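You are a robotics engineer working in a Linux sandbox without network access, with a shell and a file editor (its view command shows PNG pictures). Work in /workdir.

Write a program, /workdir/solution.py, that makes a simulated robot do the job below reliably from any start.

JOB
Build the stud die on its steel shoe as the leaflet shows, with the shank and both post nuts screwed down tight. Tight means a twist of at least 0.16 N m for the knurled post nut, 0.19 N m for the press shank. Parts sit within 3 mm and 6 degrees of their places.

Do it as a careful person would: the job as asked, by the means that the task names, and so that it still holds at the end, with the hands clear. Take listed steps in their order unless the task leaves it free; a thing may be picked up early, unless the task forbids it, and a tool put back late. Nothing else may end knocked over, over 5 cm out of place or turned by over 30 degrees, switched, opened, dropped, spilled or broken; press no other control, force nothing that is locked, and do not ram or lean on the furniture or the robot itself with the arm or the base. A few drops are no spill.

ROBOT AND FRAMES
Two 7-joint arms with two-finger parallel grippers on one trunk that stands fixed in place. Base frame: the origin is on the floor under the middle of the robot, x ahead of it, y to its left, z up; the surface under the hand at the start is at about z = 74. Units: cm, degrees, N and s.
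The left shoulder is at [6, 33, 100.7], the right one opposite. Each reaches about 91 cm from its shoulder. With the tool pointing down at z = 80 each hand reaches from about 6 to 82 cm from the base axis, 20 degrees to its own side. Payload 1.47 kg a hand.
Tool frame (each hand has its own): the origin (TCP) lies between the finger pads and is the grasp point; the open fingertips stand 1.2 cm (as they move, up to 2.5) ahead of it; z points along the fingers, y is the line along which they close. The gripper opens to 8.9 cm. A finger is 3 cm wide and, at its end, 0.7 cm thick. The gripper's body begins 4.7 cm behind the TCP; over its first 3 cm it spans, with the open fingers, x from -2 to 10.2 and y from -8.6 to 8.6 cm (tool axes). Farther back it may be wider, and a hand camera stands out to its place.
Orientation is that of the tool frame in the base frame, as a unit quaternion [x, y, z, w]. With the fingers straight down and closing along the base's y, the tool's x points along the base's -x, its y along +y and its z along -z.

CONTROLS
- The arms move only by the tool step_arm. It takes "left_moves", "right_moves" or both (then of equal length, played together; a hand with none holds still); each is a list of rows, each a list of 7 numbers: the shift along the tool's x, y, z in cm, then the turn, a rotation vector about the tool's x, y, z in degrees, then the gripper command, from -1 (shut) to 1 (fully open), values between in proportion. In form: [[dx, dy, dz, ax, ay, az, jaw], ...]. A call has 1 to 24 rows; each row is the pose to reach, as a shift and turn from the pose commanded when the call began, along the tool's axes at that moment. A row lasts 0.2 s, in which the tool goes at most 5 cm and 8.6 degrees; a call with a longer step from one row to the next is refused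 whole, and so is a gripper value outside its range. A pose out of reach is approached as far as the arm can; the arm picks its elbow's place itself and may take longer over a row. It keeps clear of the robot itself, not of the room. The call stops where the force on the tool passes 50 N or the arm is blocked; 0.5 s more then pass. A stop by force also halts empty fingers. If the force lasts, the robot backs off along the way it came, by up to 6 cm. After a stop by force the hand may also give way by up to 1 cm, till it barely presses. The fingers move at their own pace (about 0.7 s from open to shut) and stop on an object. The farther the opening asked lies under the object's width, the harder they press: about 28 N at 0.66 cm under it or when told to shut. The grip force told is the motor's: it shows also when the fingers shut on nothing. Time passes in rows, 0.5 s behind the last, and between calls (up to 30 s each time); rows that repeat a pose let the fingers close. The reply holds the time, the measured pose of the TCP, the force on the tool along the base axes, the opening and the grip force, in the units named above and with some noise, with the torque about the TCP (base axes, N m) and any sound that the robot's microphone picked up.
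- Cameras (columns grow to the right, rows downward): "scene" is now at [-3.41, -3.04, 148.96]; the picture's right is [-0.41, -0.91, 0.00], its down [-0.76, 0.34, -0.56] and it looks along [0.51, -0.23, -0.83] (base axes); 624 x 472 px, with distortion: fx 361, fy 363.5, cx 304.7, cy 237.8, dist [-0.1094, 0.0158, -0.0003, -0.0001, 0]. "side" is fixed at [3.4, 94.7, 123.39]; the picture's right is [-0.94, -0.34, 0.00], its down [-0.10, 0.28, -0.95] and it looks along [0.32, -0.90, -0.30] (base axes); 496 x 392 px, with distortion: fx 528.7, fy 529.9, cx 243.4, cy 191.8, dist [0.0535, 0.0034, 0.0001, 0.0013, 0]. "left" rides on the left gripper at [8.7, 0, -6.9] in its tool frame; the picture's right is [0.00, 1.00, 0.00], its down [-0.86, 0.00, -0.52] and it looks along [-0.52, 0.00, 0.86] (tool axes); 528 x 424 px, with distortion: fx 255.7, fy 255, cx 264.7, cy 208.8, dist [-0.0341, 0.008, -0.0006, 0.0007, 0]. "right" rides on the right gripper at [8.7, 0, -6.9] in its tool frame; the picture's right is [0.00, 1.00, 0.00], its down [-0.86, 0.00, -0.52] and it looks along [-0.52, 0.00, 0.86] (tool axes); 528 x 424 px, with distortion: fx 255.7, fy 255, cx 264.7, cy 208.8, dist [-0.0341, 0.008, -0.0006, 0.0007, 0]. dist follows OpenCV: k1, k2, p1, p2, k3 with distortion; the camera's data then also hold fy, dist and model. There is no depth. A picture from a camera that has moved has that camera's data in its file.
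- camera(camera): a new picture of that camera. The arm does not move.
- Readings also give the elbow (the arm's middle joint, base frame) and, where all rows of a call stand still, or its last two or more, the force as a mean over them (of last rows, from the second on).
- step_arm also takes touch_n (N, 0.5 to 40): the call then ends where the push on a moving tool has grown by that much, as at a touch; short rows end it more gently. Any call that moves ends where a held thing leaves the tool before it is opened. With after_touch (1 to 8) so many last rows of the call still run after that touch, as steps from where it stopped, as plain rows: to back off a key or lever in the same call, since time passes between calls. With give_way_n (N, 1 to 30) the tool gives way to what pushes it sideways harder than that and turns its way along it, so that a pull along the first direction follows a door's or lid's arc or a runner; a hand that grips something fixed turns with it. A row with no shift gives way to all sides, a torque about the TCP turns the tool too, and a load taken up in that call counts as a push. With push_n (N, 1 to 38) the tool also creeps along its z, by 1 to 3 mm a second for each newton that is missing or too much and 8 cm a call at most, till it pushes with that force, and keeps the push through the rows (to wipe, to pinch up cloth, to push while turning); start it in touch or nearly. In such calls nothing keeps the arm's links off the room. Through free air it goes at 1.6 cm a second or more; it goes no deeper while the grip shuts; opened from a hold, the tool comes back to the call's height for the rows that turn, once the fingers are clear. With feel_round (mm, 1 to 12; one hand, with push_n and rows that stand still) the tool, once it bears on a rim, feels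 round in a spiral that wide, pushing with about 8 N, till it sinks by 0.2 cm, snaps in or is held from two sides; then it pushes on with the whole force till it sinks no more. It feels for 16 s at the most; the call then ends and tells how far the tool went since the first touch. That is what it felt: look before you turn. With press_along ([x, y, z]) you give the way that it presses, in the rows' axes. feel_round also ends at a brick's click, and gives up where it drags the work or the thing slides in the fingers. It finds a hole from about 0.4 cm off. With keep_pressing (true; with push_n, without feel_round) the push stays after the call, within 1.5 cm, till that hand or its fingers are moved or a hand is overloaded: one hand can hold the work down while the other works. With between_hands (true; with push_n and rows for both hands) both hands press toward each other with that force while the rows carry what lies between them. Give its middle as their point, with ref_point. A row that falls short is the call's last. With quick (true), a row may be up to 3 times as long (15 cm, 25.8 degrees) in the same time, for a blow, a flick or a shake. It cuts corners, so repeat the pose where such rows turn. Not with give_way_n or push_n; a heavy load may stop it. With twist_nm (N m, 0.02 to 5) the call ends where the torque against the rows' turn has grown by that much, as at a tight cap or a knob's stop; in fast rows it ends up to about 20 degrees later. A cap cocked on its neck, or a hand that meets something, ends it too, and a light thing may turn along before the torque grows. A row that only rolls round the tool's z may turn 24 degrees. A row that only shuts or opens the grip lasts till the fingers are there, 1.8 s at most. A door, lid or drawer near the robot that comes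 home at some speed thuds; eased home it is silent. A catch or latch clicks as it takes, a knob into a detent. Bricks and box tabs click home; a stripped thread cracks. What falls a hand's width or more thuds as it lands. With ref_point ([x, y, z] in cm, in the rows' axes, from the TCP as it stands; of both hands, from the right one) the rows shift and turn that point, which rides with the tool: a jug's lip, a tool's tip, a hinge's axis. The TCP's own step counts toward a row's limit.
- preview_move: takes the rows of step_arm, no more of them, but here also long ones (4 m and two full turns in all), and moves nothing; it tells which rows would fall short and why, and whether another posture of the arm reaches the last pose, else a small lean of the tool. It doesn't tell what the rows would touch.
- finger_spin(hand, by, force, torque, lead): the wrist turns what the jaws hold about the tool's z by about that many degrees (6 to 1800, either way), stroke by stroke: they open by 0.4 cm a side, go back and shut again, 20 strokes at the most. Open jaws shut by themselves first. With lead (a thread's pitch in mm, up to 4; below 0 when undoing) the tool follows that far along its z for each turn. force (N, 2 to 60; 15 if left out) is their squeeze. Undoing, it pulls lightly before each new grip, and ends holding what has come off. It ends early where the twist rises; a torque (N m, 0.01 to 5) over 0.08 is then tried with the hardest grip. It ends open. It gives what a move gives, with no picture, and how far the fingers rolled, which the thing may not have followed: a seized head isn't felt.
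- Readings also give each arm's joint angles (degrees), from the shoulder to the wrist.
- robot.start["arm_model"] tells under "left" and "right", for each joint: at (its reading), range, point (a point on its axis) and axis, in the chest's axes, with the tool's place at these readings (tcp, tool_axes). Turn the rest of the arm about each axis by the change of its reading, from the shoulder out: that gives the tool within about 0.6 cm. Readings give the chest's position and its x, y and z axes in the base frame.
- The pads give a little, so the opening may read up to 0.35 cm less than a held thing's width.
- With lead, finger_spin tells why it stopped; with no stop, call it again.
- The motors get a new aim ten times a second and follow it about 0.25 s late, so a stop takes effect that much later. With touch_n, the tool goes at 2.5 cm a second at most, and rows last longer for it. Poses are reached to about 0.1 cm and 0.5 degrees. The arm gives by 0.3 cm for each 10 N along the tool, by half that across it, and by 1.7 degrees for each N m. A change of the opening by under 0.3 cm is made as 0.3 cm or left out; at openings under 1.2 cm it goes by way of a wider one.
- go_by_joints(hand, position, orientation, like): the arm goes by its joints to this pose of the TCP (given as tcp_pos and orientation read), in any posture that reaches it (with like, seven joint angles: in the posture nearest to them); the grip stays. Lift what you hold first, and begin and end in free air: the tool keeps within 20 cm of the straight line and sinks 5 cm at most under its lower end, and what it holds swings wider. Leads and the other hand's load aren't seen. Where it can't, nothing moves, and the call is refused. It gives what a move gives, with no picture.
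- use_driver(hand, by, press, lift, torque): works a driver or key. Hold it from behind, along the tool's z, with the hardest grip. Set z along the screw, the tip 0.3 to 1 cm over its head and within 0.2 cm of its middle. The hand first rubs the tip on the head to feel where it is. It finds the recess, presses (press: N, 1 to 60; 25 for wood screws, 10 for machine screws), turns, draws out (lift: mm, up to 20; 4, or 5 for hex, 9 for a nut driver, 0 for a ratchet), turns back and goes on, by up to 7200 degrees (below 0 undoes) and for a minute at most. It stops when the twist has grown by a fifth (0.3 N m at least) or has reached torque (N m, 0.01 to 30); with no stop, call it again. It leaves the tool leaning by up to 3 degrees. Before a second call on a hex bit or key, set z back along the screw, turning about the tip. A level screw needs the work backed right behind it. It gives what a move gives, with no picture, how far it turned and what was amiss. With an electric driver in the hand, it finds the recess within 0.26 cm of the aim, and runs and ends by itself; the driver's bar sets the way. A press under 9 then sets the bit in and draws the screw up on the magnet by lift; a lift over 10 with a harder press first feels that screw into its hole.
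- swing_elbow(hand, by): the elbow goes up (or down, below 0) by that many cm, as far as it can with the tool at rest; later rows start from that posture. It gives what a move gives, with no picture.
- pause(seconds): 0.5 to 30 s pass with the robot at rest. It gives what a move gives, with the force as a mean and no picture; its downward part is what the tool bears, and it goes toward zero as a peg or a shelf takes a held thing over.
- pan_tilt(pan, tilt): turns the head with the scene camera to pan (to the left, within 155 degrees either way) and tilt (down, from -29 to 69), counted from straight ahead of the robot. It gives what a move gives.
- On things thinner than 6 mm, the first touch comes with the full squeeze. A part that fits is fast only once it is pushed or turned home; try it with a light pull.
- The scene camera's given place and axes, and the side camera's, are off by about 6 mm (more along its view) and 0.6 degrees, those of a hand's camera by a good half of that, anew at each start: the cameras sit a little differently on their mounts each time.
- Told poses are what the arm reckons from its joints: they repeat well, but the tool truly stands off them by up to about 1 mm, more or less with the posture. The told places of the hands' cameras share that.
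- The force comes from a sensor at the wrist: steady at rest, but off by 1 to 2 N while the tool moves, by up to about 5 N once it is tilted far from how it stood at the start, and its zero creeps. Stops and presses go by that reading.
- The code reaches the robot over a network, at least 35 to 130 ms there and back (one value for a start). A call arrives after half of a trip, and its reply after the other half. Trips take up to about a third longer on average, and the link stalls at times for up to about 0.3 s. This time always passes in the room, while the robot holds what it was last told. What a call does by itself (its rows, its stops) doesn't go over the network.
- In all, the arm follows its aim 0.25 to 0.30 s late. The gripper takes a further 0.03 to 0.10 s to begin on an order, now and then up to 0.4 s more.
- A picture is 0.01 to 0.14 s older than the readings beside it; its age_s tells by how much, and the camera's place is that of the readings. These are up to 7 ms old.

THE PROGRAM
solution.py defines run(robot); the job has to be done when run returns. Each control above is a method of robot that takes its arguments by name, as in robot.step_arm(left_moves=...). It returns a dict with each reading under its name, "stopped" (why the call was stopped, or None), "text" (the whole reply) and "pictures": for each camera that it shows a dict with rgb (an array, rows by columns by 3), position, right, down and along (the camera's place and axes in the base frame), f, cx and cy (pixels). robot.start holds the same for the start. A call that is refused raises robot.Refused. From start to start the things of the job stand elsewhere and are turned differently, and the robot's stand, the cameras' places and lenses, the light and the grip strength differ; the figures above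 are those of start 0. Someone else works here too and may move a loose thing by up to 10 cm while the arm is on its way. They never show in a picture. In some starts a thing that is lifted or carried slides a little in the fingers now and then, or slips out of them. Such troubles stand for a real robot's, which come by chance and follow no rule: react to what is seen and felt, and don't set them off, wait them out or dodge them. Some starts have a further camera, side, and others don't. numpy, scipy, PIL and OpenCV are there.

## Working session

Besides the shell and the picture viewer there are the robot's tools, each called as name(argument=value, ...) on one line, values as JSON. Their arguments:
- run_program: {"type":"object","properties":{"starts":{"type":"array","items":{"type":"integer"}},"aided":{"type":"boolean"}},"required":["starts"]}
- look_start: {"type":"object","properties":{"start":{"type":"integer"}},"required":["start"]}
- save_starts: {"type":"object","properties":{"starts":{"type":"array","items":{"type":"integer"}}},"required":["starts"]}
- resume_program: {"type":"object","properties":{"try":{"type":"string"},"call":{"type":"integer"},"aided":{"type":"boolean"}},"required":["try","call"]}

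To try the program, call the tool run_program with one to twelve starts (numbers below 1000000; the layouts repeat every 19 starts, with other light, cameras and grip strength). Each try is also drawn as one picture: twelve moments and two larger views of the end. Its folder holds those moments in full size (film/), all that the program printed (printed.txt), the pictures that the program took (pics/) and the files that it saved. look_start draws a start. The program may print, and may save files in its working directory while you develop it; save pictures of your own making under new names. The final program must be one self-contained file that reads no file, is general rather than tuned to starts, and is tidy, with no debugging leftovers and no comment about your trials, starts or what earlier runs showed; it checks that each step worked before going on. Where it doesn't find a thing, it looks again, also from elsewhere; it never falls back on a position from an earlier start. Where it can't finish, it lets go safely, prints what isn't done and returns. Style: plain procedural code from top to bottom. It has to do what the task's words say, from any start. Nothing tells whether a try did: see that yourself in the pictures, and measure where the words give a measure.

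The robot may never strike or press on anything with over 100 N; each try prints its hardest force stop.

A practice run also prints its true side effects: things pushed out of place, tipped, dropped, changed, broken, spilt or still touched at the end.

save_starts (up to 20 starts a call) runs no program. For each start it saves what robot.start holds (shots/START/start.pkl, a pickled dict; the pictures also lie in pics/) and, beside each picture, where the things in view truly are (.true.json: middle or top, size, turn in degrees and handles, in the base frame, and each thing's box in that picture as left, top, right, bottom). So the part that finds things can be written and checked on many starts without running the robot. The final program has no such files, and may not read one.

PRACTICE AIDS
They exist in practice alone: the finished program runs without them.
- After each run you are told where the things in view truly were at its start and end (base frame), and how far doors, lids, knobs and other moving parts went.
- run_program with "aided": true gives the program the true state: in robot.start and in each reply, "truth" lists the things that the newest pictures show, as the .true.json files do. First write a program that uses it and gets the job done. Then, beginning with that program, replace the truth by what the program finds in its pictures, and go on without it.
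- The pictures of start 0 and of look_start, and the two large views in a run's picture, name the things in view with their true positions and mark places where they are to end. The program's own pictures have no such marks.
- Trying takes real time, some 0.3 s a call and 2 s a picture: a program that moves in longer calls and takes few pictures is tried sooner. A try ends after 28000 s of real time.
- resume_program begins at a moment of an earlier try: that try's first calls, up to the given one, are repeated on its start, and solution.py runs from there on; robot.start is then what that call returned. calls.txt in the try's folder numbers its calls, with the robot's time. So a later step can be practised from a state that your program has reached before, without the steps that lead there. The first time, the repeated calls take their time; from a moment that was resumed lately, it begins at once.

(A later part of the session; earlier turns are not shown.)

```bash
cd /workdir; ls; wc -l src/*.py die.py; cat solution.py; cat inject.py; cat tr.py
```

```text
__pycache__
ba.py
build.sh
die.py
dv.py
e1.py
e2.py
e3.py
e4.py
e5.py
e6.py
ed.py
fit2.py
flip.py
hs.py
inject.py
kin.py
lib.py
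lv.py
mont.py
pics
rec.py
rp.py
runs
sc.py
scatter.py
shots
solution.py
src
start0
t1.py
t10.py
t11.py
t12.py
t13.py
t14.py
t15.py
t16.py
t17.py
t18.py
t19.py
t2.py
t20.py
t21.py
t22.py
t23.py
t24.py
t25.py
t26.py
t27.py
t28.py
t29.py
t3.py
t30.py
t31.py
t32.py
t33.py
t34.py
t4.py
t5.py
t6.py
t7.py
t8.py
t9.py
tmp
tr.py
   272 src/a_base.py
   204 src/b_see.py
   141 src/c_shapes.py
   411 src/d_survey.py
   623 src/e_handle.py
  1651 die.py
  3302 total
import sys; sys.path.insert(0,'/workdir')
import rec, die, inject
def run(robot):
    rec.play(robot, inject.run)
"""dev: opens the jaws now and then while a part is held, to exercise the recovery"""
import numpy as np, copy, die
P=0.25; KINDS=None; SEED=0
class Dropper:
    def __init__(s,tape):
        s.t=tape; s.rng=np.random.default_rng(int(abs(tape.start['right_tcp_pos'][0]*1e2+tape.start['left_tcp_pos'][1]*1e4))+SEED); s.grip=None; s.count={}
    def __getattr__(s,n): return getattr(s.t,n)
    def step_arm(s,**kw):
        job=die.JOB; key=[k for k in kw if k.endswith('_moves')][0]; rows=kw[key]
        if job.held is not None and rows[0][6]==-1:
            kind=job.held.part.kind
            if job.held is not s.grip:
                s.grip=job.held; s.rows=None
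                if s.rng.random()<P and s.count.get(kind,0)<2 and (not job.held.part.stray or kind=='shank') and (KINDS is None or kind in KINDS): s.rows=int(s.rng.integers(7,32))
            if s.rows is not None:
                if s.rows<len(rows):
                    jaw=(job.held.width+0.5)/4.44-1; k=s.rows
                    if k>14: s.rows=0; return s.t.step_arm(**kw)
                    rest=[r[:6]+[jaw] for r in (rows[k:k+4]+rows[-1:]*4)[:4]]
                    r=s.t.step_arm(**{key:rows[:k]+rest+[rest[-1][:6]+[-1]]*4})
                    if r[key[:-6]+'_grip_width']>0.5 or r['stopped']: r=s.t.step_arm(**{key:[[0]*6+[-1]]*4})
                    s.rows=None; s.count[kind]=s.count.get(kind,0)+1
                    print('INJECT',kind,r[key[:-6]+'_tcp_pos'],r[key[:-6]+'_grip_width']); r=dict(r)
                    r['text']+=' left the tool'
                    if r[key[:-6]+'_grip_width']>0.5: s.t.step_arm(**{key:[[0]*6+[jaw]]*4}); job.opening[key[:-6]]=(jaw+1)*4.44
                    return r
                s.rows-=len(rows)
        return s.t.step_arm(**kw)
def truth(job,kind,n=30):
    T={}
    for nm,k,r in job.robot.log[-n:]:
        if nm=='camera':
            t=r.get('truth',[]); t=t.get('things',[]) if isinstance(t,dict) else t
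            for x in t:
                if x['name']==kind: T[tuple(x['centre'])]=(x['tilt'],round(x.get('yaw',0)))
    return T
def hook(job):
    ident=die.identify
    def identify(job,kinds,place):
        n=len(job.robot.log); p=ident(job,kinds,place)
        print('IDENT ? |',','.join(kinds),'|',len(job.robot.log)-1,'|',np.round(place,2).tolist(),'| 0 |',{k:v for kind in kinds for k,v in truth(job,kind,len(job.robot.log)-n).items() if die.distance(k,place)<6}); return p
    die.identify=identify
    for seat in job.seats:
        print(seat.kind, job.reading["time"], "call", len(job.robot.log) - 1)
        try: die.fill(job,seat)
        except die.Hopeless as e:
            print('GAVE UP',seat.kind,e,'; looking again',truth(job,seat.kind,80))
            if seat.kind in ('stop collar','die spring','punch plate','keeper plate'): raise
            die.free_hand(job); job.parts=[p for p in job.parts if not (p.kind==seat.kind and (p.stray or p.perched))]
            seat.part=die.at_home(job,seat,'right')
            if sum(p.kind==seat.kind for p in die.all_parts(job))>sum(s.kind==seat.kind for s in job.seats): job.parts.remove([p for p in job.parts if p.kind==seat.kind][0])
    die.park(job,job.working)
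def run(tape):
    die.MOVES_PER_SEAT=16; die.HOOK=hook; die.run(Dropper(tape))
# the troubled seats of a run, compactly
import sys,re
for run in sys.argv[1:]:
    L=open(f'runs/{run}/out.txt').read().split('\n'); blocks=[]
    for l in L:
        if re.match(r'^[a-z ]+ [\d.]+ call \d+',l): blocks.append([l])
        elif blocks: blocks[-1].append(l)
    print('=====',run)
    for b in blocks:
        if any('looking again' in l or 'Stopping' in l or 'Error' in l for l in b):
            out=[]
            for l in b:
                l=re.sub(r'\s+',' ',l.strip()).replace('[ ','[').replace('; looking again','!!')
                if l.startswith(('again','unfold','down','base')) or not l: continue
                if l.startswith('grip'): l=' '.join(l.split()[:2])
                if l.startswith('TROUBLE'): l='@'+l.split()[3]+' '+l[l.index('['):]
                out.append(l[:130])
            print(' | '.join(out)[:int(3000)]); print()
```

```bash
cd /workdir; cat src/a_base.py
```

```text
"""Builds the stud die on its shoe, step by step as the leaflet shows.

The hand cameras are first calibrated on the shoe's pockets and on their own
fingers, and the table is surveyed. Each part is then looked at from close by,
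gripped, measured in the fingers against its seat, lowered by touch and checked.
Lengths are in cm and angles in degrees. A tool pose is a position, a yaw (at 0
the camera is on the robot's side) and a tilt (above 0 the camera's side is up).
"""
from contextlib import suppress
from itertools import islice, product
from types import SimpleNamespace as Record

import cv2
import numpy as np
from scipy.ndimage import maximum_filter1d
from scipy.optimize import least_squares
from scipy.spatial.transform import Rotation

TABLE = 74.0
HANDS = ("right", "left")
CHEST = np.array([0.0, 0.0, 100.7])
SHOULDER = {"right": np.array([6.0, -33.0, 100.7]), "left": np.array([6.0, 33.0, 100.7])}
MIRROR = {"right": 1, "left": -1}
OPEN = 8.88
HIGH = 105.0
UP = np.array([0.0, 0.0, 1.0])
CAMERA_AT = np.array([8.664, 0.0, -6.923])
CAMERA_AXES = np.array([[0.0, 1.0, 0.0], [-0.85591, 0.0, -0.51713], [-0.51713, 0.0, 0.85591]])


class Trouble(Exception):
    """A step did not go as it should."""


class OutOfReach(Trouble):
    """The arm fell short of a pose."""


class Hopeless(Exception):
    """The job cannot be finished."""


# ---------------------------------------------------------------- geometry

def wrap(angle):
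    return (angle + 180.0) % 360.0 - 180.0


def turned(vector):
    """The rotation matrix of a rotation vector."""
    return cv2.Rodrigues(np.radians(np.asarray(vector, float)))[0]


def heading(angle):
    return np.array([np.cos(np.radians(angle)), np.sin(np.radians(angle)), 0.0])


def at_height(point, z):
    return np.array([point[0], point[1], z], float)


def distance(a, b):
    """The distance between two points as seen from above."""
    return float(np.hypot(a[0] - b[0], a[1] - b[1]))


def bearing(hand, point):
    return np.degrees(np.arctan2(point[1] - SHOULDER[hand][1], point[0] - SHOULDER[hand][0]))


def tool_axes(yaw, tilt):
    return turned([0, 0, yaw]) @ turned([0, tilt, 0]) @ np.diag([-1.0, 1.0, -1.0])


def wrist_turn(hand, point, yaw):
    """How far the last joint stands from its middle with the tool at this yaw."""
    return wrap(bearing(hand, point) - yaw - 180.0)


def fingertip(opening):
    """How far the fingertips stand ahead of the TCP."""
    return np.sqrt(5.5 ** 2 - (opening / 2 - 0.9) ** 2) - 2.97


def reaches(hand, position, yaw, tilt):
    """Whether the arm gets its wrist to where this tool pose needs it."""
    along = tool_axes(yaw, tilt)[:, 2]
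    flange = position - 26.9 * along - SHOULDER[hand]
    across = flange - (flange @ along) * along
    return 15.0 < np.linalg.norm(flange - 7.6 * across / np.linalg.norm(across)) < 64.0


def within_reach(hand, position, turn, tilt):
    """The nearest position on the way to the shoulder that the tool reaches, and the yaw there."""
    yaw = bearing(hand, position) - 180.0 - turn
    position = np.array(position, float)
    while distance(position, SHOULDER[hand]) > 30 and not reaches(hand, position, yaw, tilt):
        position -= heading(bearing(hand, position))
    return position, yaw


def arm_at(model, angles):
    """The tool's position and axes, and the joints' points and axes, at these joint angles."""
    turn, shift, points, axes = np.eye(3), CHEST, [], []
    for point, axis, change in zip(model["point"], model["axis"], angles - model["at"]):
        points.append(turn @ point + shift)
        axes.append(turn @ axis)
        step = turned(change * axes[-1])
        turn, shift = step @ turn, step @ (shift - points[-1]) + points[-1]
    return turn @ model["tcp"] + shift, turn @ np.transpose(model["tool_axes"]), np.array(points), np.array(axes)


def box_points(x, y, z, spacing=0.4):
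    """Points all over the faces of a box given by its three ranges."""
    ticks = [np.linspace(low, high, int(np.ceil((high - low) / spacing)) + 1) for low, high in (x, y, z)]
    points = np.stack(np.meshgrid(*ticks, indexing="ij"), -1)
    outer = np.ones(points.shape[:3], bool)
    outer[1:-1, 1:-1, 1:-1] = False
    return points[outer]


def box_round(shape, margin=0.0, spacing=99.0):
    """Points on the box that holds a shape which stands at the origin; by default just its corners."""
    x, y = shape.length / 2 + margin, shape.width / 2 + margin
    return box_points((-x, x), (-y, y), (0, shape.height + margin), spacing)


def finger_boxes(opening):
    """Boxes in the tool frame that hold the fingers and their links."""
    tip, half = fingertip(opening), opening / 2
    boxes = []
    for wide, thick, z in ((1.6, 0.7, (tip - 1.0, tip)), (1.6, 1.35, (tip - 3.2, tip - 1.0)),
                           (1.7, 2.4, (tip - 4.6, tip - 3.2)), (1.7, 3.3, (tip - 5.6, tip - 4.6)),
                           (2.0, min(5.0, 8.7 - half), (-8.5, tip - 5.6))):
        boxes += [((-wide, wide), (half, half + thick), z), ((-wide, wide), (-half - thick, -half), z)]
    return boxes


# ------------------------------------------------------------------ motion

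def tcp(job, hand):
    return np.array(job.reading[hand + "_tcp_pos"], float)


def read_pose(job, hand):
    return tcp(job, hand), Rotation.from_quat(job.reading[hand + "_orientation"]).as_matrix()


def attitude(axes):
    """The yaw and tilt of a tool's axes."""
    yaw = np.degrees(np.arctan2(-axes[0, 1], axes[1, 1]))
    return yaw, np.degrees(np.arctan2(-axes[:, 2] @ heading(yaw), -axes[2, 2]))


def opening_of(job, hand):
    return job.reading[hand + "_grip_width"]


def command(job, control, **arguments):
    """Works one of the robot's controls and keeps its readings."""
    try:
        job.reading = getattr(job.robot, control)(**arguments)
    except job.robot.Refused as refusal:
        raise Trouble("%s was refused: %s" % (control, refusal)) from None


def follow(job, hand, poses, **options):
    """Plays (position, axes) poses as rows; tells whether a touch or a force stopped them.

    Rows count from the pose last commanded, which is reckoned in job.aim and drawn toward the readings.
    """
    jaw = float(np.clip(job.opening[hand] / (OPEN / 2) - 1, -1, 1))
    for first in range(0, len(poses), 24):
        batch, (origin, axes) = poses[first:first + 24], job.aim[hand]
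        rows = [[*(axes.T @ (position - origin)).tolist(),
                 *Rotation.from_matrix(axes.T @ aim).as_rotvec(degrees=True).tolist(), jaw] for position, aim in batch]
        command(job, "step_arm", **{hand + "_moves": rows}, **options)
        job.aim[hand] = read_pose(job, hand)
        if "left the tool" in job.reading["text"]:
            job.held = None
            raise Trouble("the part slipped out of the fingers")
        if "out of reach" in job.reading["text"]:
            raise OutOfReach("the %s arm fell short" % hand)
        job.aim[hand] = batch[-1]
        if job.reading["stopped"]:
            position, axes = min(batch, key=lambda pose: np.linalg.norm(pose[0] - tcp(job, hand)))
            job.aim[hand] = at_height(position, tcp(job, hand)[2]), axes
            break
    (position, axes), (seen_position, seen_axes) = job.aim[hand], read_pose(job, hand)
    shift, turn = seen_position - position, Rotation.from_matrix(axes.T @ seen_axes).as_rotvec(degrees=True)
    if np.linalg.norm(shift) > 0.3 or np.linalg.norm(turn) > 1.2:
        job.aim[hand] = seen_position, seen_axes
    elif "touch_n" not in options:
        job.aim[hand] = position + 0.35 * shift, axes @ turned(0.25 * turn)
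    return bool(job.reading["stopped"])


def stances_between(hand, start, goal, stride):
    """Stances, each a (position, turn, tilt), on the line from one to another and near enough together to be rows."""
    yaws = [bearing(hand, position) - 180.0 - turn for position, turn, _ in (start, goal)]
    count = int(max(1, np.ceil(np.linalg.norm(goal[0] - start[0]) / stride),
                    np.ceil(np.hypot(yaws[1] - yaws[0], goal[2] - start[2]) / 8.0)))
    return [(position, bearing(hand, position) - 180.0 - yaw, tilt) for position, yaw, tilt in
            zip(*(np.linspace(first, last, count + 1)[1:] for first, last in ((start[0], goal[0]), yaws, (start[2], goal[2]))))]


def pose_of(hand, position, turn, tilt):
    return position, tool_axes(bearing(hand, position) - 180.0 - turn, tilt)


def poses_through(hand, corners, stride=4.8):
    """The (position, axes) poses along straight lines from stance to stance."""
    return [pose_of(hand, *between) for first, second in zip(corners, corners[1:])
            for between in stances_between(hand, first, second, stride)]


def straight_path(job, hand, position, yaw, tilt, stride=4.5):
    return poses_through(hand, [stance(job, hand), (np.array(position, float), wrist_turn(hand, position, yaw), tilt)], stride)


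def stance(job, hand):
    """The tool's present (position, turn, tilt)."""
    position, (yaw, tilt) = job.aim[hand][0], attitude(job.aim[hand][1])
    last_joint = job.reading[hand + "_joint angles"][6] * MIRROR[hand]
    return position, last_joint + wrap(wrist_turn(hand, position, yaw) - last_joint), tilt


def pass_through(job, hand, poses):
    """Plays poses that lie in free air, and lets the tool come to rest at the last."""
    if follow(job, hand, poses + poses[-1:] * 2):
        raise Trouble("the %s arm was stopped on its way: %s" % (hand, job.reading["stopped"]))


def glide(job, hand, position, yaw, tilt, stride=4.5):
    """Moves the tool in a straight line through free air."""
    pass_through(job, hand, straight_path(job, hand, position, yaw, tilt, stride))


def unfold(job, hand, position, turn, tilt):
    """Goes by the joints to a stance in free air, or as near as it can be reached, with the elbow above the arm's line."""
    position, yaw = within_reach(hand, position, turn, tilt)
    wrist = position - 26.9 * tool_axes(yaw, tilt)[:, 2]
    command(job, "go_by_joints", hand=hand, position=position.tolist(),
            orientation=Rotation.from_matrix(tool_axes(yaw, tilt)).as_quat().tolist(),
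            like=[float(MIRROR[hand] * bearing(hand, wrist)), -10, 0, 115, 0, 65, float(MIRROR[hand] * turn)])
    job.aim[hand] = read_pose(job, hand)


def rise(job, hand, z):
    """Takes the tool up to a height, or as far as the arm gets; it draws back only where the reach asks for that."""
    position, turn, tilt = stance(job, hand)
    if position[2] < z - 0.5:
        heights = np.linspace(position[2], z, int((z - position[2]) / 4.0) + 2)[1:]
        corners = [(within_reach(hand, at_height(position, height), turn, tilt)[0], turn, tilt) for height in heights]
        with suppress(OutOfReach):
            pass_through(job, hand, poses_through(hand, [(position, turn, tilt)] + corners))


def winds_up(job, hand, poses):
    """Whether following these poses would twist the arm toward a joint's end or swing its elbow toward the wall."""
    angles = np.array(job.reading[hand + "_joint angles"], float)
    for position, axes in poses:
        for _ in range(3):
            now, now_axes, points, joint_axes = arm_at(job.robot.start["arm_model"][hand], angles)
            error = np.concatenate([(position - now) / 100, Rotation.from_matrix(axes @ now_axes.T).as_rotvec()])
            rates = np.vstack([np.cross(joint_axes, (now - points) / 100).T, joint_axes.T])
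            angles = angles + np.degrees(rates.T @ np.linalg.solve(rates @ rates.T + 1e-6 * np.eye(6), error))
        if (np.abs(angles[::2]) > (150, 150, 150, 173)).any() or points[3, 1] < job.wall + 15.0:
            return True
    return abs(angles[2]) > (115 if job.held else 65)
```

```bash
cd /workdir; sed -n 1,320p src/e_handle.py
```

```text
# ---------------------------------------------------------------- planning

HOVER = 7.0
TILTS = (0, 10, 20, 30)
ODD_TILTS = (-30, -15, 45)
STANDING_UP_TILT = 50
LAYING_DOWN_TILT = -40
THREAD_PITCH = 0.15
THREAD_LENGTH = 0.92
TIGHT = 0.3
MOVES_PER_SEAT = 40


def toppled(part):
    """How far a part's axis is from upright."""
    return 90.0 - LYING[part.kind].slope if part.lying else 0.0


def foot_of(part):
    """The middle of the face that a part stands on, or would stand on."""
    if not part.lying:
        return part.position
    shape = SHAPES[part.kind]
    raised = shape.width / 2 - 0.77 * shape.height * np.cos(np.radians(toppled(part)))
    return part.position + raised * UP - shape.height / 2 * heading(part.yaw)


def grip_on(part, tilt, shift=0.0, sense=1):
    """How a tool with this tilt takes a part, with the pads' middle shifted along the tool's yaw.

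    A lying part has its top toward the yaw (sense 1) or away from it (-1). In the result, offset is
    the part's foot in the tool frame, and lean is the tool's tilt at which the part is upright.
    """
    shape, axes = part.shape, tool_axes(0, tilt)
    corner = 1.6 * abs(np.sin(np.radians(tilt)))
    if part.lying:
        below = min(foot_of(part)[2] - part.position[2] - 0.2, 1.0)
        tips = np.array([sense * max(0.55 * shape.height, shape.height - 1.9) + shift, 0, corner - below])
    elif tilt == LAYING_DOWN_TILT:
        tips = np.array([min(shape.width / 2 - 1.45, 0.0), 0, 0.2 + corner])
    else:
        tips = np.array([shift, 0, max(shape.height - shape.depth, 0.2 + corner)])
    return Record(part=part, tilt=tilt, shift=shift, sense=sense, lean=tilt - sense * toppled(part), twist=0.0,
                  offset=np.array([0, 0, fingertip(shape.width)]) - axes.T @ tips)


def best_yaw(job, maps, hand, foot, offset, tilt, yaws, points, headroom):
    """The cheapest (cost, yaw) at which the hand can have a part's foot here and headroom above.

    It costs to turn the wrist far, to bend it backward or to have it before the trunk, and to try the same again.
    """
    best = np.inf, 0.0
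    for yaw in yaws:
        axes = tool_axes(yaw, tilt)
        position = foot - axes @ offset
        turn = abs(wrist_turn(hand, position, yaw))
        if turn < 150 and all(reaches(hand, position + lift * UP, yaw, tilt) for lift in (0, headroom)):
            backward, inward = tilt * np.cos(np.radians(turn)), MIRROR[hand] * bearing(hand, position - 26.9 * axes[:, 2])
            strain = 0.6 * (turn / 150) ** 2 + 0.1 * max(backward - 15, 0) + 0.2 * max(inward - 55, 0)
            tries = sum(np.linalg.norm(place - position) < 0.7 and abs(wrap(angle - yaw)) < 25 for place, angle in job.tried)
            best = min(best, (crowding(job, maps, points, position, axes) + strain + 1.5 * tries, float(yaw)))
    return best


def yaws_for(shape, yaw):
    return np.arange(0, 360, 10.0) if shape.round else (yaw, yaw + 180.0)


def ways_with(job, grips):
    """The ways of picking a part up with any of these grips, by either hand, cheapest first."""
    maps, ways = obstacles(job, grips[0].part), []
    for grip in grips:
        part, shape = grip.part, grip.part.shape
        yaws = (part.yaw + 90 * (1 - grip.sense),) if part.lying else yaws_for(shape, part.yaw)
        awkward = 0.08 * abs(grip.tilt) + abs(grip.shift) + part.askew * 1.5 * (shape.height - shape.depth)
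        for tightness, gap in enumerate((2.4, 1.3, 0.7) if part.askew else (1.3, 0.7)):
            points = gripper_points(shape.width + gap, not part.perched)
            for hand in HANDS:
                cost, yaw = best_yaw(job, maps, hand, foot_of(part), grip.offset, grip.tilt, yaws, points, HOVER)
                if cost < np.inf:
                    cost += awkward + tightness + 0.6 * (hand == "left")
                    ways.append(Record(cost=cost, hand=hand, yaw=yaw, gap=gap, grip=grip))
    return sorted(ways, key=lambda way: way.cost)


def ways_to_take(job, part):
    """The ways of picking a part up as it stands or lies; awkward grips are tried where it is hemmed in."""
    senses = (1, -1) if part.lying else (1,)
    ways = ways_with(job, [grip_on(part, tilt, 0.0, sense) for tilt, sense in product(TILTS, senses)])
    if not ways or ways[0].cost > 3.0:
        shifts = (0.0, 0.9, -0.9) if part.shape.round else (0.0, 1.5, -1.5, 3.0, -3.0)
        ways = ways_with(job, [grip_on(part, *how) for how in product(TILTS + ODD_TILTS, shifts, senses)])
    return ways


def ways_to_grab(job, part):
    """The ways of getting hold of a part just to shift it: as a plain block, across or end to end, and low down."""
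    looks, grips = part.looks, []
    floor = max(part.position[2] - 0.8, TABLE)
    height = part.position[2] + looks.height - floor
    for turn in range(0, 180, 30 if looks.round else 90):
        length, width = (looks.width, looks.length) if turn else (looks.length, looks.width)
        play = 1.35 if turn or looks.round else min(0.7 + length / 2, 3.0)
        least_depth = 0.5 * looks.height if part.lying and not turn else 0.5
        for depth in np.arange(height - 0.2, least_depth, -0.35) if width < 6.0 else ():
            block = variant(part, shape=Record(length=length, width=width, height=height, depth=depth, round=False),
                            position=at_height(part.position, floor), yaw=part.yaw + turn, turn=turn, lying=False, askew=True)
            grips += [grip_on(block, *how) for how in product((0, 15, 30, -15), np.linspace(-play, play, 7))]
    return ways_with(job, grips)


def base_of(job, seat, hand):
    """The thing that a seat belongs to, as this hand reckons its place."""
    if seat.base in SHAPES:
        return next(other.part for other in job.seats if other.kind == seat.base)
    return job.shoe_for[hand]


def lowest_foot(seat, grip):
    """How low the part's foot can be taken before the fingers, or the palm on a post, would touch."""
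    shape, axes = SHAPES[seat.kind], tool_axes(0, grip.lean)
    tcp_above_foot = -(axes @ grip.offset)[2]
    tips_above_foot = tcp_above_foot + axes[2, 2] * fingertip(shape.width) - 1.6 * abs(axes[2, 0])
    floor = TABLE + {"punch": 10.8, "headed dowel": 12.8}.get(seat.kind, 2.5)
    lowest = max(seat.foot, floor + 0.12 - tips_above_foot)
    return max(lowest, TABLE + POST_TOP - 4.15 - tcp_above_foot) if seat.base == "posts" else lowest


def way_to_seat(job, seat, hand, grip):
    """The cheapest (cost, yaw) for putting a part that is held like this on its seat."""
    shape, base = SHAPES[seat.kind], base_of(job, seat, hand)
    steepest = 0 if seat.kind in SCREWED else 20 if shape.round else 30
    if not 0 <= grip.lean <= steepest or shape.round and grip.shift:
        return np.inf, 0.0
    foot = own_point(base, seat.along, seat.across, lowest_foot(seat, grip))
    return best_yaw(job, obstacles(job, grip.part), hand, foot, grip.offset, grip.lean, yaws_for(shape, base.yaw),
                    gripper_points(shape.width + 0.7), seat.mouth + 2.0 - foot[2])


def free_spots(job, part, near):
    """Places on the table with room round them and well away from its edge, the best first."""
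    clear = (obstacles(job, part)[-1] < TABLE + 0.1).astype(np.uint8)
    room = (cv2.distanceTransform(clear, cv2.DIST_L2, 5) * MAP_CELL - part.looks.length / 2)[::10, ::10]
    x, y = (coordinate[::10, ::10] for coordinate in map_places(job))
    good = (room > 2.5) & (x > job.front + 5.0) & (y > job.wall + 5.0)
    spots = np.column_stack([x[good], y[good], np.full(good.sum(), TABLE)])
    costs = np.hypot(x - near[0], y - near[1]) - 5.0 * np.minimum(room, 6.0) - 2.0 * np.minimum(x - job.front, 12.0)
    return [spot for spot in spots[np.argsort(costs[good])] if 30 < distance(spot, SHOULDER["right"]) < 63]


def once_released(put):
    """What is known of a part that is let go where it has been put."""
    origin = put.origin
    lying = origin.lying if put.askew else put.lying
    posture = "lying" if lying else "inverted" if origin.inverted else "standing"
    return loose(put.kind, Record(position=put.position, yaw=put.yaw - put.turn, score=0.5), posture,
                 stray=True, read=origin.read, unsettled=put.askew or not (lying or origin.read))


def way_to_table(job, hand, grip, lying):
    """Where a part that is held like this can be stood, or laid, so that the right hand can go on with it.

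    Gives the part as it would be there and the tool's position, yaw and tilt, or None.
    """
    part = grip.part
    maps, points = obstacles(job, part), gripper_points(part.shape.width + 2.4)
    for spot, turn in product(free_spots(job, part, (part.position + job.shoe.position) / 2)[:200],
                              (0, 30, -30, 60, -60, 90, -90, 120, -120)):
        yaw = bearing(hand, spot) - 180.0 - turn
        put = variant(part, position=spot, yaw=yaw + 90 * (1 - grip.sense), lying=lying)
        tilt, after = grip.lean + grip.sense * toppled(put), once_released(put)
        later = grip_on(after, STANDING_UP_TILT if after.lying else LAYING_DOWN_TILT * after.inverted)
        later_yaws = [after.yaw] if after.lying else yaws_for(after.shape, after.yaw)
        if (best_yaw(job, maps, hand, foot_of(put), grip.offset, tilt, [yaw], points, HOVER)[0] < 0.5 and
                best_yaw(job, maps, "right", foot_of(after), later.offset, later.tilt, later_yaws, points, HOVER)[0] < 0.5):
            return after, foot_of(put) - tool_axes(yaw, tilt) @ grip.offset, yaw, tilt
    return None


# ---------------------------------------------------------------- handling

def feel_toward(job, hand, position, yaw, tilt, force, stride=0.2):
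    """Moves the tool slowly to a position, or until something pushes against it; tells whether it did."""
    poses = straight_path(job, hand, position, yaw, tilt, stride)
    return follow(job, hand, poses + poses[-1:], touch_n=force)


def set_jaws(job, hand, opening):
    job.opening[hand] = opening
    follow(job, hand, [job.aim[hand]] * 3)


def lift(job, hand, by):
    position, axes = job.aim[hand]
    glide(job, hand, position + by * UP, *attitude(axes), 2.0)


def check_held(job, hand):
    grip, opening = job.held, opening_of(job, hand)
    if opening < 0.6 or abs(opening - grip.width) > 0.35 and not grip.part.askew:
        raise Trouble("the %s is not in the fingers as it was taken" % grip.part.kind)


def measure(views, thing, edges, spread, reaches=(3, 2, 1.5)):
    """Refines a standing thing's place and yaw by its edges; gives the share of them that is seen."""
    def model(numbers, view):
        return placed(edges, at_height(numbers, thing.position[2]), turned([0, 0, numbers[2]])), None

    numbers, support = fit_edges(views, model, [*thing.position[:2], thing.yaw], [spread, spread, 6 * spread], reaches)
    if support > 0.35:
        thing.position, thing.yaw = at_height(numbers, thing.position[2]), numbers[2]
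    return support


def sight(view, part, span):
    """Looks for a part within span of where it should be; gives the find with its score."""
    shape = part.looks
    yaws = (0.0,) if shape.round else part.yaw + np.arange(-12, 12.1, 1.5)
    found = search([view], shape, part.position, span, part.position[2], yaws, 0.06)[0]
    found.support = 1.0 if part.lying else measure([view], found, shape.edges, 0.1)
    return found


def face_shade(view, centre, first, second):
    """How much darker than its rim the middle of a round end face is; first and second lie in the face."""
    shades = []
    for radii in ((0.1, 0.2, 0.3), (0.75, 0.85, 0.95)):
        circle = np.vstack([ring(0, 0, 0, radius, 24) for radius in radii])
        pixels = project(view, centre + circle[:, :1] * first + circle[:, 1:2] * second)
        shades.append(np.median(cv2.remap(view.layers, pixels[None].astype(np.float32), None, cv2.INTER_LINEAR)[..., :3].mean(2)))
    return shades[1] - shades[0]


def read_ends(job, part, ways):
    """Looks at one end of the lying shank and turns its yaw so that it points from the bored foot to the top."""
    way = min(ways, key=lambda way: way.cost + 0.1 * way.grip.tilt)
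    approach(job, way, 3.5)
    view = confirm_place(job, way)
    part.yaw += 90 * (1 - way.grip.sense)
    shade = face_shade(view, foot_of(part), heading(part.yaw + 90), UP)
    view.tag = "end", Record(**vars(part))  # DEV
    print("  end shade", round(shade, 2))  # DEV
    part.yaw, part.read = part.yaw + 180.0 * (shade < 0.3), True


def let_down(job, part, message):
    """Strikes off a part that could not be had where it was taken to be, and gives the trouble that this is."""
    strike_off(job, part)
    job.letdowns.append(part.position)
    return Trouble("the %s %s" % (part.kind, message))


def approach(job, way, height):
    """Brings the open fingers to a height over their grip."""
    grip = way.grip
    call_on(job, way.hand)
    job.opening[way.hand] = grip.part.shape.width + way.gap
    travel(job, way.hand, foot_of(grip.part) - tool_axes(way.yaw, grip.tilt) @ grip.offset + height * UP, way.yaw, grip.tilt)


def confirm_place(job, way):
    """Corrects the place of the part below the fingers by a picture, which it gives."""
    part, view = way.grip.part, look(job, way.hand)
    found = sight(view, part, 0.6 if part.lying else 1.6 if part.looks.round else 3.0)
    print("  sight", part.kind, way.hand, way.grip.tilt, way.grip.shift, round(way.yaw), round(way.cost, 1), round(found.score, 2), round(found.support, 2), np.round(found.position - part.position, 2)[:2], round(found.yaw - part.yaw, 1))  # DEV
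    view.tag = "sight", Record(**vars(part)), found  # DEV
    if found.score < min(0.45, (0.5 if part.lying else 0.6) * part.score) or distance(found.position, part.position) > 0.9:
        raise let_down(job, part, "is not where it was")
    if not part.looks.round:
        way.yaw += found.yaw - part.yaw
    part.position, part.yaw = found.position, found.yaw
    return view


def close_on(job, way):
    """Looks at a part from close by and grips it."""
    hand, grip, part = way.hand, way.grip, way.grip.part
    job.tried.append((foot_of(part) - tool_axes(way.yaw, grip.tilt) @ grip.offset, way.yaw))
    approach(job, way, HOVER)
    if not part.askew:
        confirm_place(job, way)
    else: print("  grab", part.kind, hand, grip.tilt, round(grip.shift, 2), "turn", part.turn, "gap", way.gap, "tips", round(part.shape.height - part.shape.depth, 1), np.round(part.position, 1), round(way.yaw), round(way.cost, 1))  # DEV
    axes, opening = tool_axes(way.yaw, grip.tilt), job.opening[hand]
    position = foot_of(part) - axes @ grip.offset
    glide(job, hand, position + 4.5 * UP, way.yaw, grip.tilt, 2.5)
    touched = feel_toward(job, hand, position, way.yaw, grip.tilt, 4.0, 0.45)
    print("  down", np.round(axes.T @ (tcp(job, hand) - position), 2), job.reading["stopped"])  # DEV
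    if touched and tcp(job, hand)[2] > position[2] + 0.25:
        raise let_down(job, part, "is in the way of the fingers")
    grip.offset, grip.pose = axes.T @ (foot_of(part) - tcp(job, hand)) * [1, 0, 1], (position, way.yaw, grip.tilt)
    set_jaws(job, hand, 0.0)
    grip.width = opening_of(job, hand)
    print("  grip", grip.width, np.round(grip.offset, 2), job.reading[hand + "_ft_force"], job.reading[hand + "_joint angles"])  # DEV
    if not (grip.width > 0.6 if part.askew else -0.45 < grip.width - part.shape.width < 0.25):
        set_jaws(job, hand, max(opening, grip.width + 0.5))
        raise let_down(job, part, "was not gripped")
    job.held = grip
    strike_off(job, part)


def take(job, way):
    """Grips a part and lifts it, unless it is stuck."""
    close_on(job, way)
    if feel_toward(job, way.hand, job.aim[way.hand][0] + 3.0 * UP, way.yaw, way.grip.tilt, 20.0, 0.5):
        let_go(job, way.hand)
        raise let_down(job, way.grip.part, "does not come up")
    check_held(job, way.hand)


def measure_held(job, view):
    """Corrects the grip by how the held part is seen to sit in the fingers; it may have slid down or swung in them."""
    grip = job.held
    shape, level = SHAPES[grip.part.kind], tool_axes(0, grip.lean).T

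    def model(numbers, _):
        foot = view.position + view.axes @ (grip.offset + level @ numbers[:3])
        return placed(np.vstack([shape.edges, shape.foot]), foot, view.axes @ level @ turned([0, *numbers[3:]])), None

    fits = []
    for slide in (0.0, 0.3, 0.55, 0.8):
```

```bash
cd /workdir; sed -n 320,640p src/e_handle.py
```

```text
    for slide in (0.0, 0.3, 0.55, 0.8):
        spread = ([0.05, 0.03, 0.15] if slide else [0.12, 0.03, 0.03]) + ([1.5, 1e-3] if shape.round else [0.3, 0.3])
        numbers, support = fit_edges([view], model, [0, 0, -slide, 0, 0], spread, (4, 3, 2, 1.5))
        fits.append((support - 0.17 * bool(slide), numbers))
    support, numbers = max(fits, key=lambda fit: fit[0])
    print("  held", np.round(numbers[:3], 2), np.round(numbers[3:], 2), [round(f[0], 2) for f in fits])  # DEV
    view.tag = "held", grip.part.kind, model(numbers, 0)[0], model(np.zeros(5), 0)[0]  # DEV
    if support > (0.3 if numbers[2] < -0.2 else 0.4):
        grip.offset, grip.twist = grip.offset + level @ numbers[:3], numbers[4]
        if abs(numbers[3]) > 2.5:
            grip.lean -= numbers[3]
            if grip.part.kind in SCREWED:
                raise Trouble("the %s sits askew in the fingers" % grip.part.kind)


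def let_go(job, hand, gap=0.7):
    set_jaws(job, hand, opening_of(job, hand) + gap)
    job.held = None


def put_on_table(job, hand, after, position, yaw, tilt):
    """Stands or lays the held part on a free spot, where it will be listed as after."""
    askew = job.held.part.askew
    travel(job, hand, position + (3.5 if askew else 2.5) * UP, yaw, tilt)
    touched = feel_toward(job, hand, position - (1.4 if askew else 0.6) * UP, yaw, tilt, 2.5)
    print("  put", after.kind, "lying" * after.lying, touched, np.round(position), round(yaw), tilt, np.round(tcp(job, hand) - position, 2))  # DEV
    let_go(job, hand, 2.4 if askew else 1.3)
    job.parts.append(after)
    lift(job, hand, HOVER)


def force_on(job, hand):
    """The force on the tool at rest."""
    follow(job, hand, [job.aim[hand]] * 3, touch_n=40)
    return np.array(job.reading[hand + "_mean force"])


def ease_in(job, hand, home, lowest, yaw):
    """Lowers the held part, yielding to the chamfers that it meets; gives how far over home it got.

    home is the tool's position with the part at home, and lowest how far over that the tool has to stay.
    """
    lean, unloaded, height = job.held.lean, force_on(job, hand), np.inf
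    for force in (3.0, 5.0, 6.0, 7.0, 8.0, 8.0, 8.0):
        feel_toward(job, hand, home + (lowest if lowest > 0 else -0.3) * UP, yaw, lean, force, 0.12 if height > 2.0 else 0.25)
        before, height = height, tcp(job, hand)[2] - home[2]
        if height < lowest + 0.15 or job.held.part.kind in SCREWED:
            print("  in", round(height, 2), np.round(tcp(job, hand) - home, 2)[:2])  # DEV
            break
        push = force_on(job, hand) - unloaded
        sideways = np.linalg.norm(push[:2])
        print("  lower", round(height, 2), np.round(tcp(job, hand) - home, 2)[:2], np.round(push, 1))  # DEV
        if before - height < 0.04 and sideways < 0.8:
            break
        if sideways > 0.4:
            home = home + at_height(0.07 * push / sideways, 0)
            follow(job, hand, [(at_height(home, job.aim[hand][0][2]), job.aim[hand][1])] * 2, touch_n=10)
    return height


def feel_home(job, hand, seat, base, yaw):
    """Puts the held part into or onto its seat; where it stops short, it is measured anew and tried again nearby."""
    grip, foot, mouth = job.held, own_point(base, seat.along, seat.across, seat.foot), seat.mouth - seat.foot
    for attempt, (ahead, aside) in enumerate(((0, 0), (0, 0), (0.2, 0), (-0.2, 0), (0, 0.2), (0, -0.2), (0.4, 0), (-0.4, 0))):
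        home = foot + ahead * heading(yaw) + aside * heading(yaw + 90) - tool_axes(yaw, grip.lean) @ grip.offset
        lowest = lowest_foot(seat, grip) - seat.foot
        glide(job, hand, home + (mouth + 0.9) * UP, yaw, grip.lean, 1.5)
        check_held(job, hand)
        height = ease_in(job, hand, home, lowest, yaw)
        if seat.kind in SCREWED or height < max(lowest + 0.3, 0.75 * bool(attempt)):
            return
        lift(job, hand, mouth + 2.0 - height)
        measure_held(job, look(job, hand))
    raise Trouble("the %s does not go home" % seat.kind)


def screw_down(job, hand, seat):
    """Turns the part that stands on its thread till it is tight, and keeps the fingers at their full depth on it."""
    shape, to_go = SHAPES[seat.kind], THREAD_LENGTH
    for angle in (360, 720, 720, 720, 720, 720):
        command(job, "finger_spin", hand=hand, by=angle, force=15, torque=TIGHT, lead=10 * THREAD_PITCH)
        print("  spin", job.reading["stopped"], job.reading["fingers rolled"], tcp(job, hand), job.reading[hand + "_ft_force"])  # DEV
        job.held, job.opening[hand], job.aim[hand] = None, opening_of(job, hand), read_pose(job, hand)
        seat.fast = "rose to the torque" in str(job.reading["stopped"])
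        if seat.fast:
            return
        to_go = max(to_go - THREAD_PITCH * job.reading["fingers rolled"] / 360, 0.0)
        position, axes = job.aim[hand]
        z = seat.foot + to_go + shape.height - shape.depth + fingertip(shape.width)
        if position[2] > z + 0.3:
            feel_toward(job, hand, at_height(position, z), attitude(axes)[0], 0, 4.0)
    raise Trouble("the %s did not get tight" % seat.kind)


def at_home(job, seat, hand):
    """A seat's part as this hand should see it once it is home."""
    base = base_of(job, seat, hand)
    return loose(seat.kind, Record(position=own_point(base, seat.along, seat.across, seat.foot), yaw=base.yaw, score=1.0))


def check_seat(job, hand, seat):
    """Takes the open fingers up and off a part, and looks whether it is at its seat."""
    lift(job, hand, max(6.0, TABLE + POST_TOP + 3.0 - tcp(job, hand)[2] if seat.base == "posts" else 0))
    part, view = at_home(job, seat, hand), look(job, hand)
    found = sight(view, part, 0.8)
    view.tag = "check", Record(**vars(part)), found  # DEV
    print("  check", round(found.score, 2), round(found.support, 2), np.round((found.position - part.position) @ view.axes, 2)[:2], round(found.yaw - part.yaw, 1))  # DEV
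    if found.score < 0.42 or not fill_seat(seat, part, found):
        raise Trouble("the %s is not seen at its seat" % seat.kind)


def fill_seat(seat, part, found):
    """Counts a seat as filled if what was found there is where its part belongs; tells whether it is."""
    is_round, proud = part.shape.round, found.position[2] - seat.foot
    if (seat.fast and distance(found.position, part.position) < 0.3 and proud < (0.5 if seat.kind in SCREWED else 0.3)
            and (is_round or abs(found.yaw - part.yaw) < 2.0)):
        if not is_round:
            part.position, part.yaw = at_height(found.position, seat.foot), found.yaw
        seat.part = part
    return seat.part is not None


def inspect_seat(job, seat):
    """Looks at a seat from all round and tells whether a part stands there; if it is not home, it is listed as perched."""
    part = at_home(job, seat, job.working)
    views = look_round(job, job.working, at_height(part.position, max(TABLE + 19.0, seat.mouth + max(part.shape.height, 2.0) + 6.0)))
    yaws = (0.0,) if part.shape.round else part.yaw + np.arange(-20, 21, 2.0)
    found = max((search(views, part.shape, part.position, 0.6, z, yaws)[0] for z in np.arange(seat.foot, seat.mouth + 0.3, 0.25)),
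                key=lambda found: found.score)
    found = loose(seat.kind, found, perched=True)
    support = fit_standing(views, found)
    print("  inspect", seat.kind, round(found.score, 2), round(support, 2), np.round(found.position - part.position, 2), round(found.yaw - part.yaw, 1))  # DEV
    upright_there = found.score > 0.45 and support > 0.41 and distance(found.position, part.position) < 0.35
    if not (upright_there or seat.base == "posts" and found.score > 0.5):
        return False
    if not fill_seat(seat, part, found):
        job.parts.append(found)
    return True


def fit_part(job, hand, seat, yaw):
    """Carries the held part to its seat, puts it home and looks whether it is there."""
    grip, base, shape = job.held, base_of(job, seat, hand), SHAPES[seat.kind]
    seat.visited, hover = True, own_point(base, seat.along, seat.across, seat.mouth + 2.0)
    travel(job, hand, hover - tool_axes(yaw, grip.lean) @ grip.offset, yaw, grip.lean)
    check_held(job, hand)
    view = look(job, hand)
    measure_held(job, view)
    if seat.base != "posts":
        blank_out([view], (box_round(shape) @ tool_axes(0, grip.lean) + grip.offset) @ view.axes.T + view.position)
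        base = Record(position=base.position, yaw=base.yaw)
        support = measure([view], base, SHAPES[seat.base].edges if seat.base in SHAPES else POCKETS, 0.04)
        print("  base", np.round((base.position - base_of(job, seat, hand).position) @ view.axes, 2)[:2], round(base.yaw - base_of(job, seat, hand).yaw, 2), round(support, 2))  # DEV
    if not shape.round:
        yaw += wrap(2 * (base.yaw - yaw - grip.twist)) / 2
    feel_home(job, hand, seat, base, yaw)
    if seat.kind in SCREWED:
        screw_down(job, hand, seat)
    else:
        let_go(job, hand)
    check_seat(job, hand, seat)


def best_direct_way(job, seat, ways):
    """Of the ways to take a part, the cheapest that also gets it to its seat: (cost, way, yaw at the seat)."""
    options, endings = [(np.inf, None, 0.0)], {}
    for way in ways:
        key = way.hand, way.grip.tilt, way.grip.shift
        if key not in endings and way.cost < min(option[0] for option in options):
            endings[key] = way_to_seat(job, seat, way.hand, way.grip)
            options.append((way.cost + endings[key][0], way, endings[key][1]))
    return min(options, key=lambda option: option[0])


def move_on_table(job, ways, lying):
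    """Moves a part to a free spot by the first of these ways that allows it; tells whether one did."""
    for way in ways[:6]:
        place = way_to_table(job, way.hand, way.grip, lying)
        if place:
            take(job, way)
            put_on_table(job, way.hand, *place)
            return True
    return False


def go_on_with(job, seat, part):
    """Takes a part of known posture home, or turns or moves it so that it can go there; tells whether there was a way."""
    if part.perched and seat.kind in SCREWED:
        for way in ways_with(job, [grip_on(part, 0)])[:1]:
            close_on(job, way)
            screw_down(job, way.hand, seat)
            check_seat(job, way.hand, seat)
            return True
    others = [] if part.perched or part.stray else [other for other in job.parts if other.kind == part.kind and other is not part]
    ways = sorted((way for each in [part] + others for way in ways_to_take(job, each)), key=lambda way: way.cost)
    if part.lying:
        if ways and part.kind == "shank" and not part.read:
            read_ends(job, part, ways)
            return True
        ends = [part] if part.read else [part, variant(part, yaw=part.yaw + 180.0)]
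        turning = ways_with(job, [grip_on(end, STANDING_UP_TILT) for end in ends])
    elif part.inverted:
        turning = ways_with(job, [grip_on(part, LAYING_DOWN_TILT)])
    else:
        turning, (cost, way, yaw) = [], best_direct_way(job, seat, ways)
        if cost < np.inf:
            take(job, way)
            fit_part(job, way.hand, seat, yaw)
            return True
    return move_on_table(job, [way for way in turning if way.cost < 5.0], part.inverted) or move_on_table(job, ways, part.lying)


def search_further(job, kind):
    """Searches the table anew, also from other places, till a part of a kind is found."""
    for shift in ((0, 0, 0), (4, -8, 0), (-4, 8, 0)):
        survey_again(job, shift)
        if any(part.kind == kind for part in job.parts):
            return
    raise Hopeless("no %s was found" % kind)


def advance(job, seat):
    """Makes one move toward filling a seat. The first is to picture the die, so that what falls on it can be told later."""
    part = max((part for part in job.parts if part.kind == seat.kind), key=lambda part: (part.perched, part.stray), default=None)
    if not job.die_views:
        job.die_views = look_round(job, job.working, at_height(job.shoe.position, TABLE + 24.0))
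    elif not part:
        search_further(job, seat.kind)
    elif part.unsettled:
        strike_off(job, part)
        part = identify(job, [part.kind], part.position)
        if not part.sure:
            raise Trouble("the %s has not stayed as it was put" % part.kind)
        job.parts.append(part)
    elif (part.askew or not go_on_with(job, seat, part)) and not move_on_table(job, ways_to_grab(job, part), False):
        raise let_down(job, part, "cannot be reached")


def free_hand(job):
    """Puts what the working hand still holds on the table, and takes the hand up; tells whether it held something."""
    hand, grip = job.working, job.held
    laden = grip is not None and opening_of(job, hand) > 0.6
    if laden:
        place = way_to_table(job, hand, grip, grip.part.lying) or (grip.part.origin, *grip.pose)
        put_on_table(job, hand, *place)
    job.held = None
    rise(job, hand, tcp(job, hand)[2] + 4.0)
    rise(job, hand, HIGH)
    return laden


def recover(job, seat):
    """Frees the hand after a trouble and finds out where the parts are now."""
    if not free_hand(job):
        job.parts = [part for part in job.parts if not part.perched]
        if not (seat.visited and inspect_seat(job, seat)):
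            survey_again(job)


def fill(job, seat):
    """Fills a seat move by move; each trouble is followed by a recovery."""
    job.die_views, job.struck_off, job.tried, job.letdowns, step = [], [], [], [], advance
    for _ in range(MOVES_PER_SEAT):
        try:
            step(job, seat)
            step = advance
        except Trouble as trouble:
            print("%s; looking again" % trouble)
            print("TROUBLE at call", len(job.robot.log) - 1, job.reading["time"], tcp(job, job.working), opening_of(job, job.working))  # DEV
            step = recover
        if seat.part:
            return
    raise Hopeless("the %s could not be fitted" % seat.kind)


def build(job):
    job.shoe, views = find_shoe(job), []
    for hand in HANDS:
        calibrate(job, hand)
        views += sweep(job, hand)
    job.shoe = job.shoe_for["right"]
    survey(job, views)
    if "HOOK" in globals(): return HOOK(job)  # DEV
    for seat in job.seats:
        print(seat.kind, job.reading["time"], "call", len(job.robot.log) - 1)  # DEV
        fill(job, seat)
    park(job, job.working)


def run(robot):
    job = Record(robot=robot, reading=robot.start, working="right", held=None, seats=leaflet_steps(), parts=[], wall=-np.inf,
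                 shoe_for={}, opening={hand: OPEN for hand in HANDS}, mount={hand: np.zeros(6) for hand in HANDS},
                 wood={hand: np.log([0.7, 0.5, 0.3]) for hand in HANDS})
    job.aim = {hand: read_pose(job, hand) for hand in HANDS}
    globals()["JOB"] = job  # DEV
    np.set_printoptions(suppress=True, linewidth=200)  # DEV
    try:
        build(job)
    except (Trouble, Hopeless) as trouble:
        print("Stopping: %s." % trouble)
        with suppress(Trouble):
            free_hand(job)
    undone = [seat.kind for seat in job.seats if not seat.part]
    print("Not fitted: %s." % ", ".join(undone) if undone else "The die is built, and the shank and both nuts are tight.")
```

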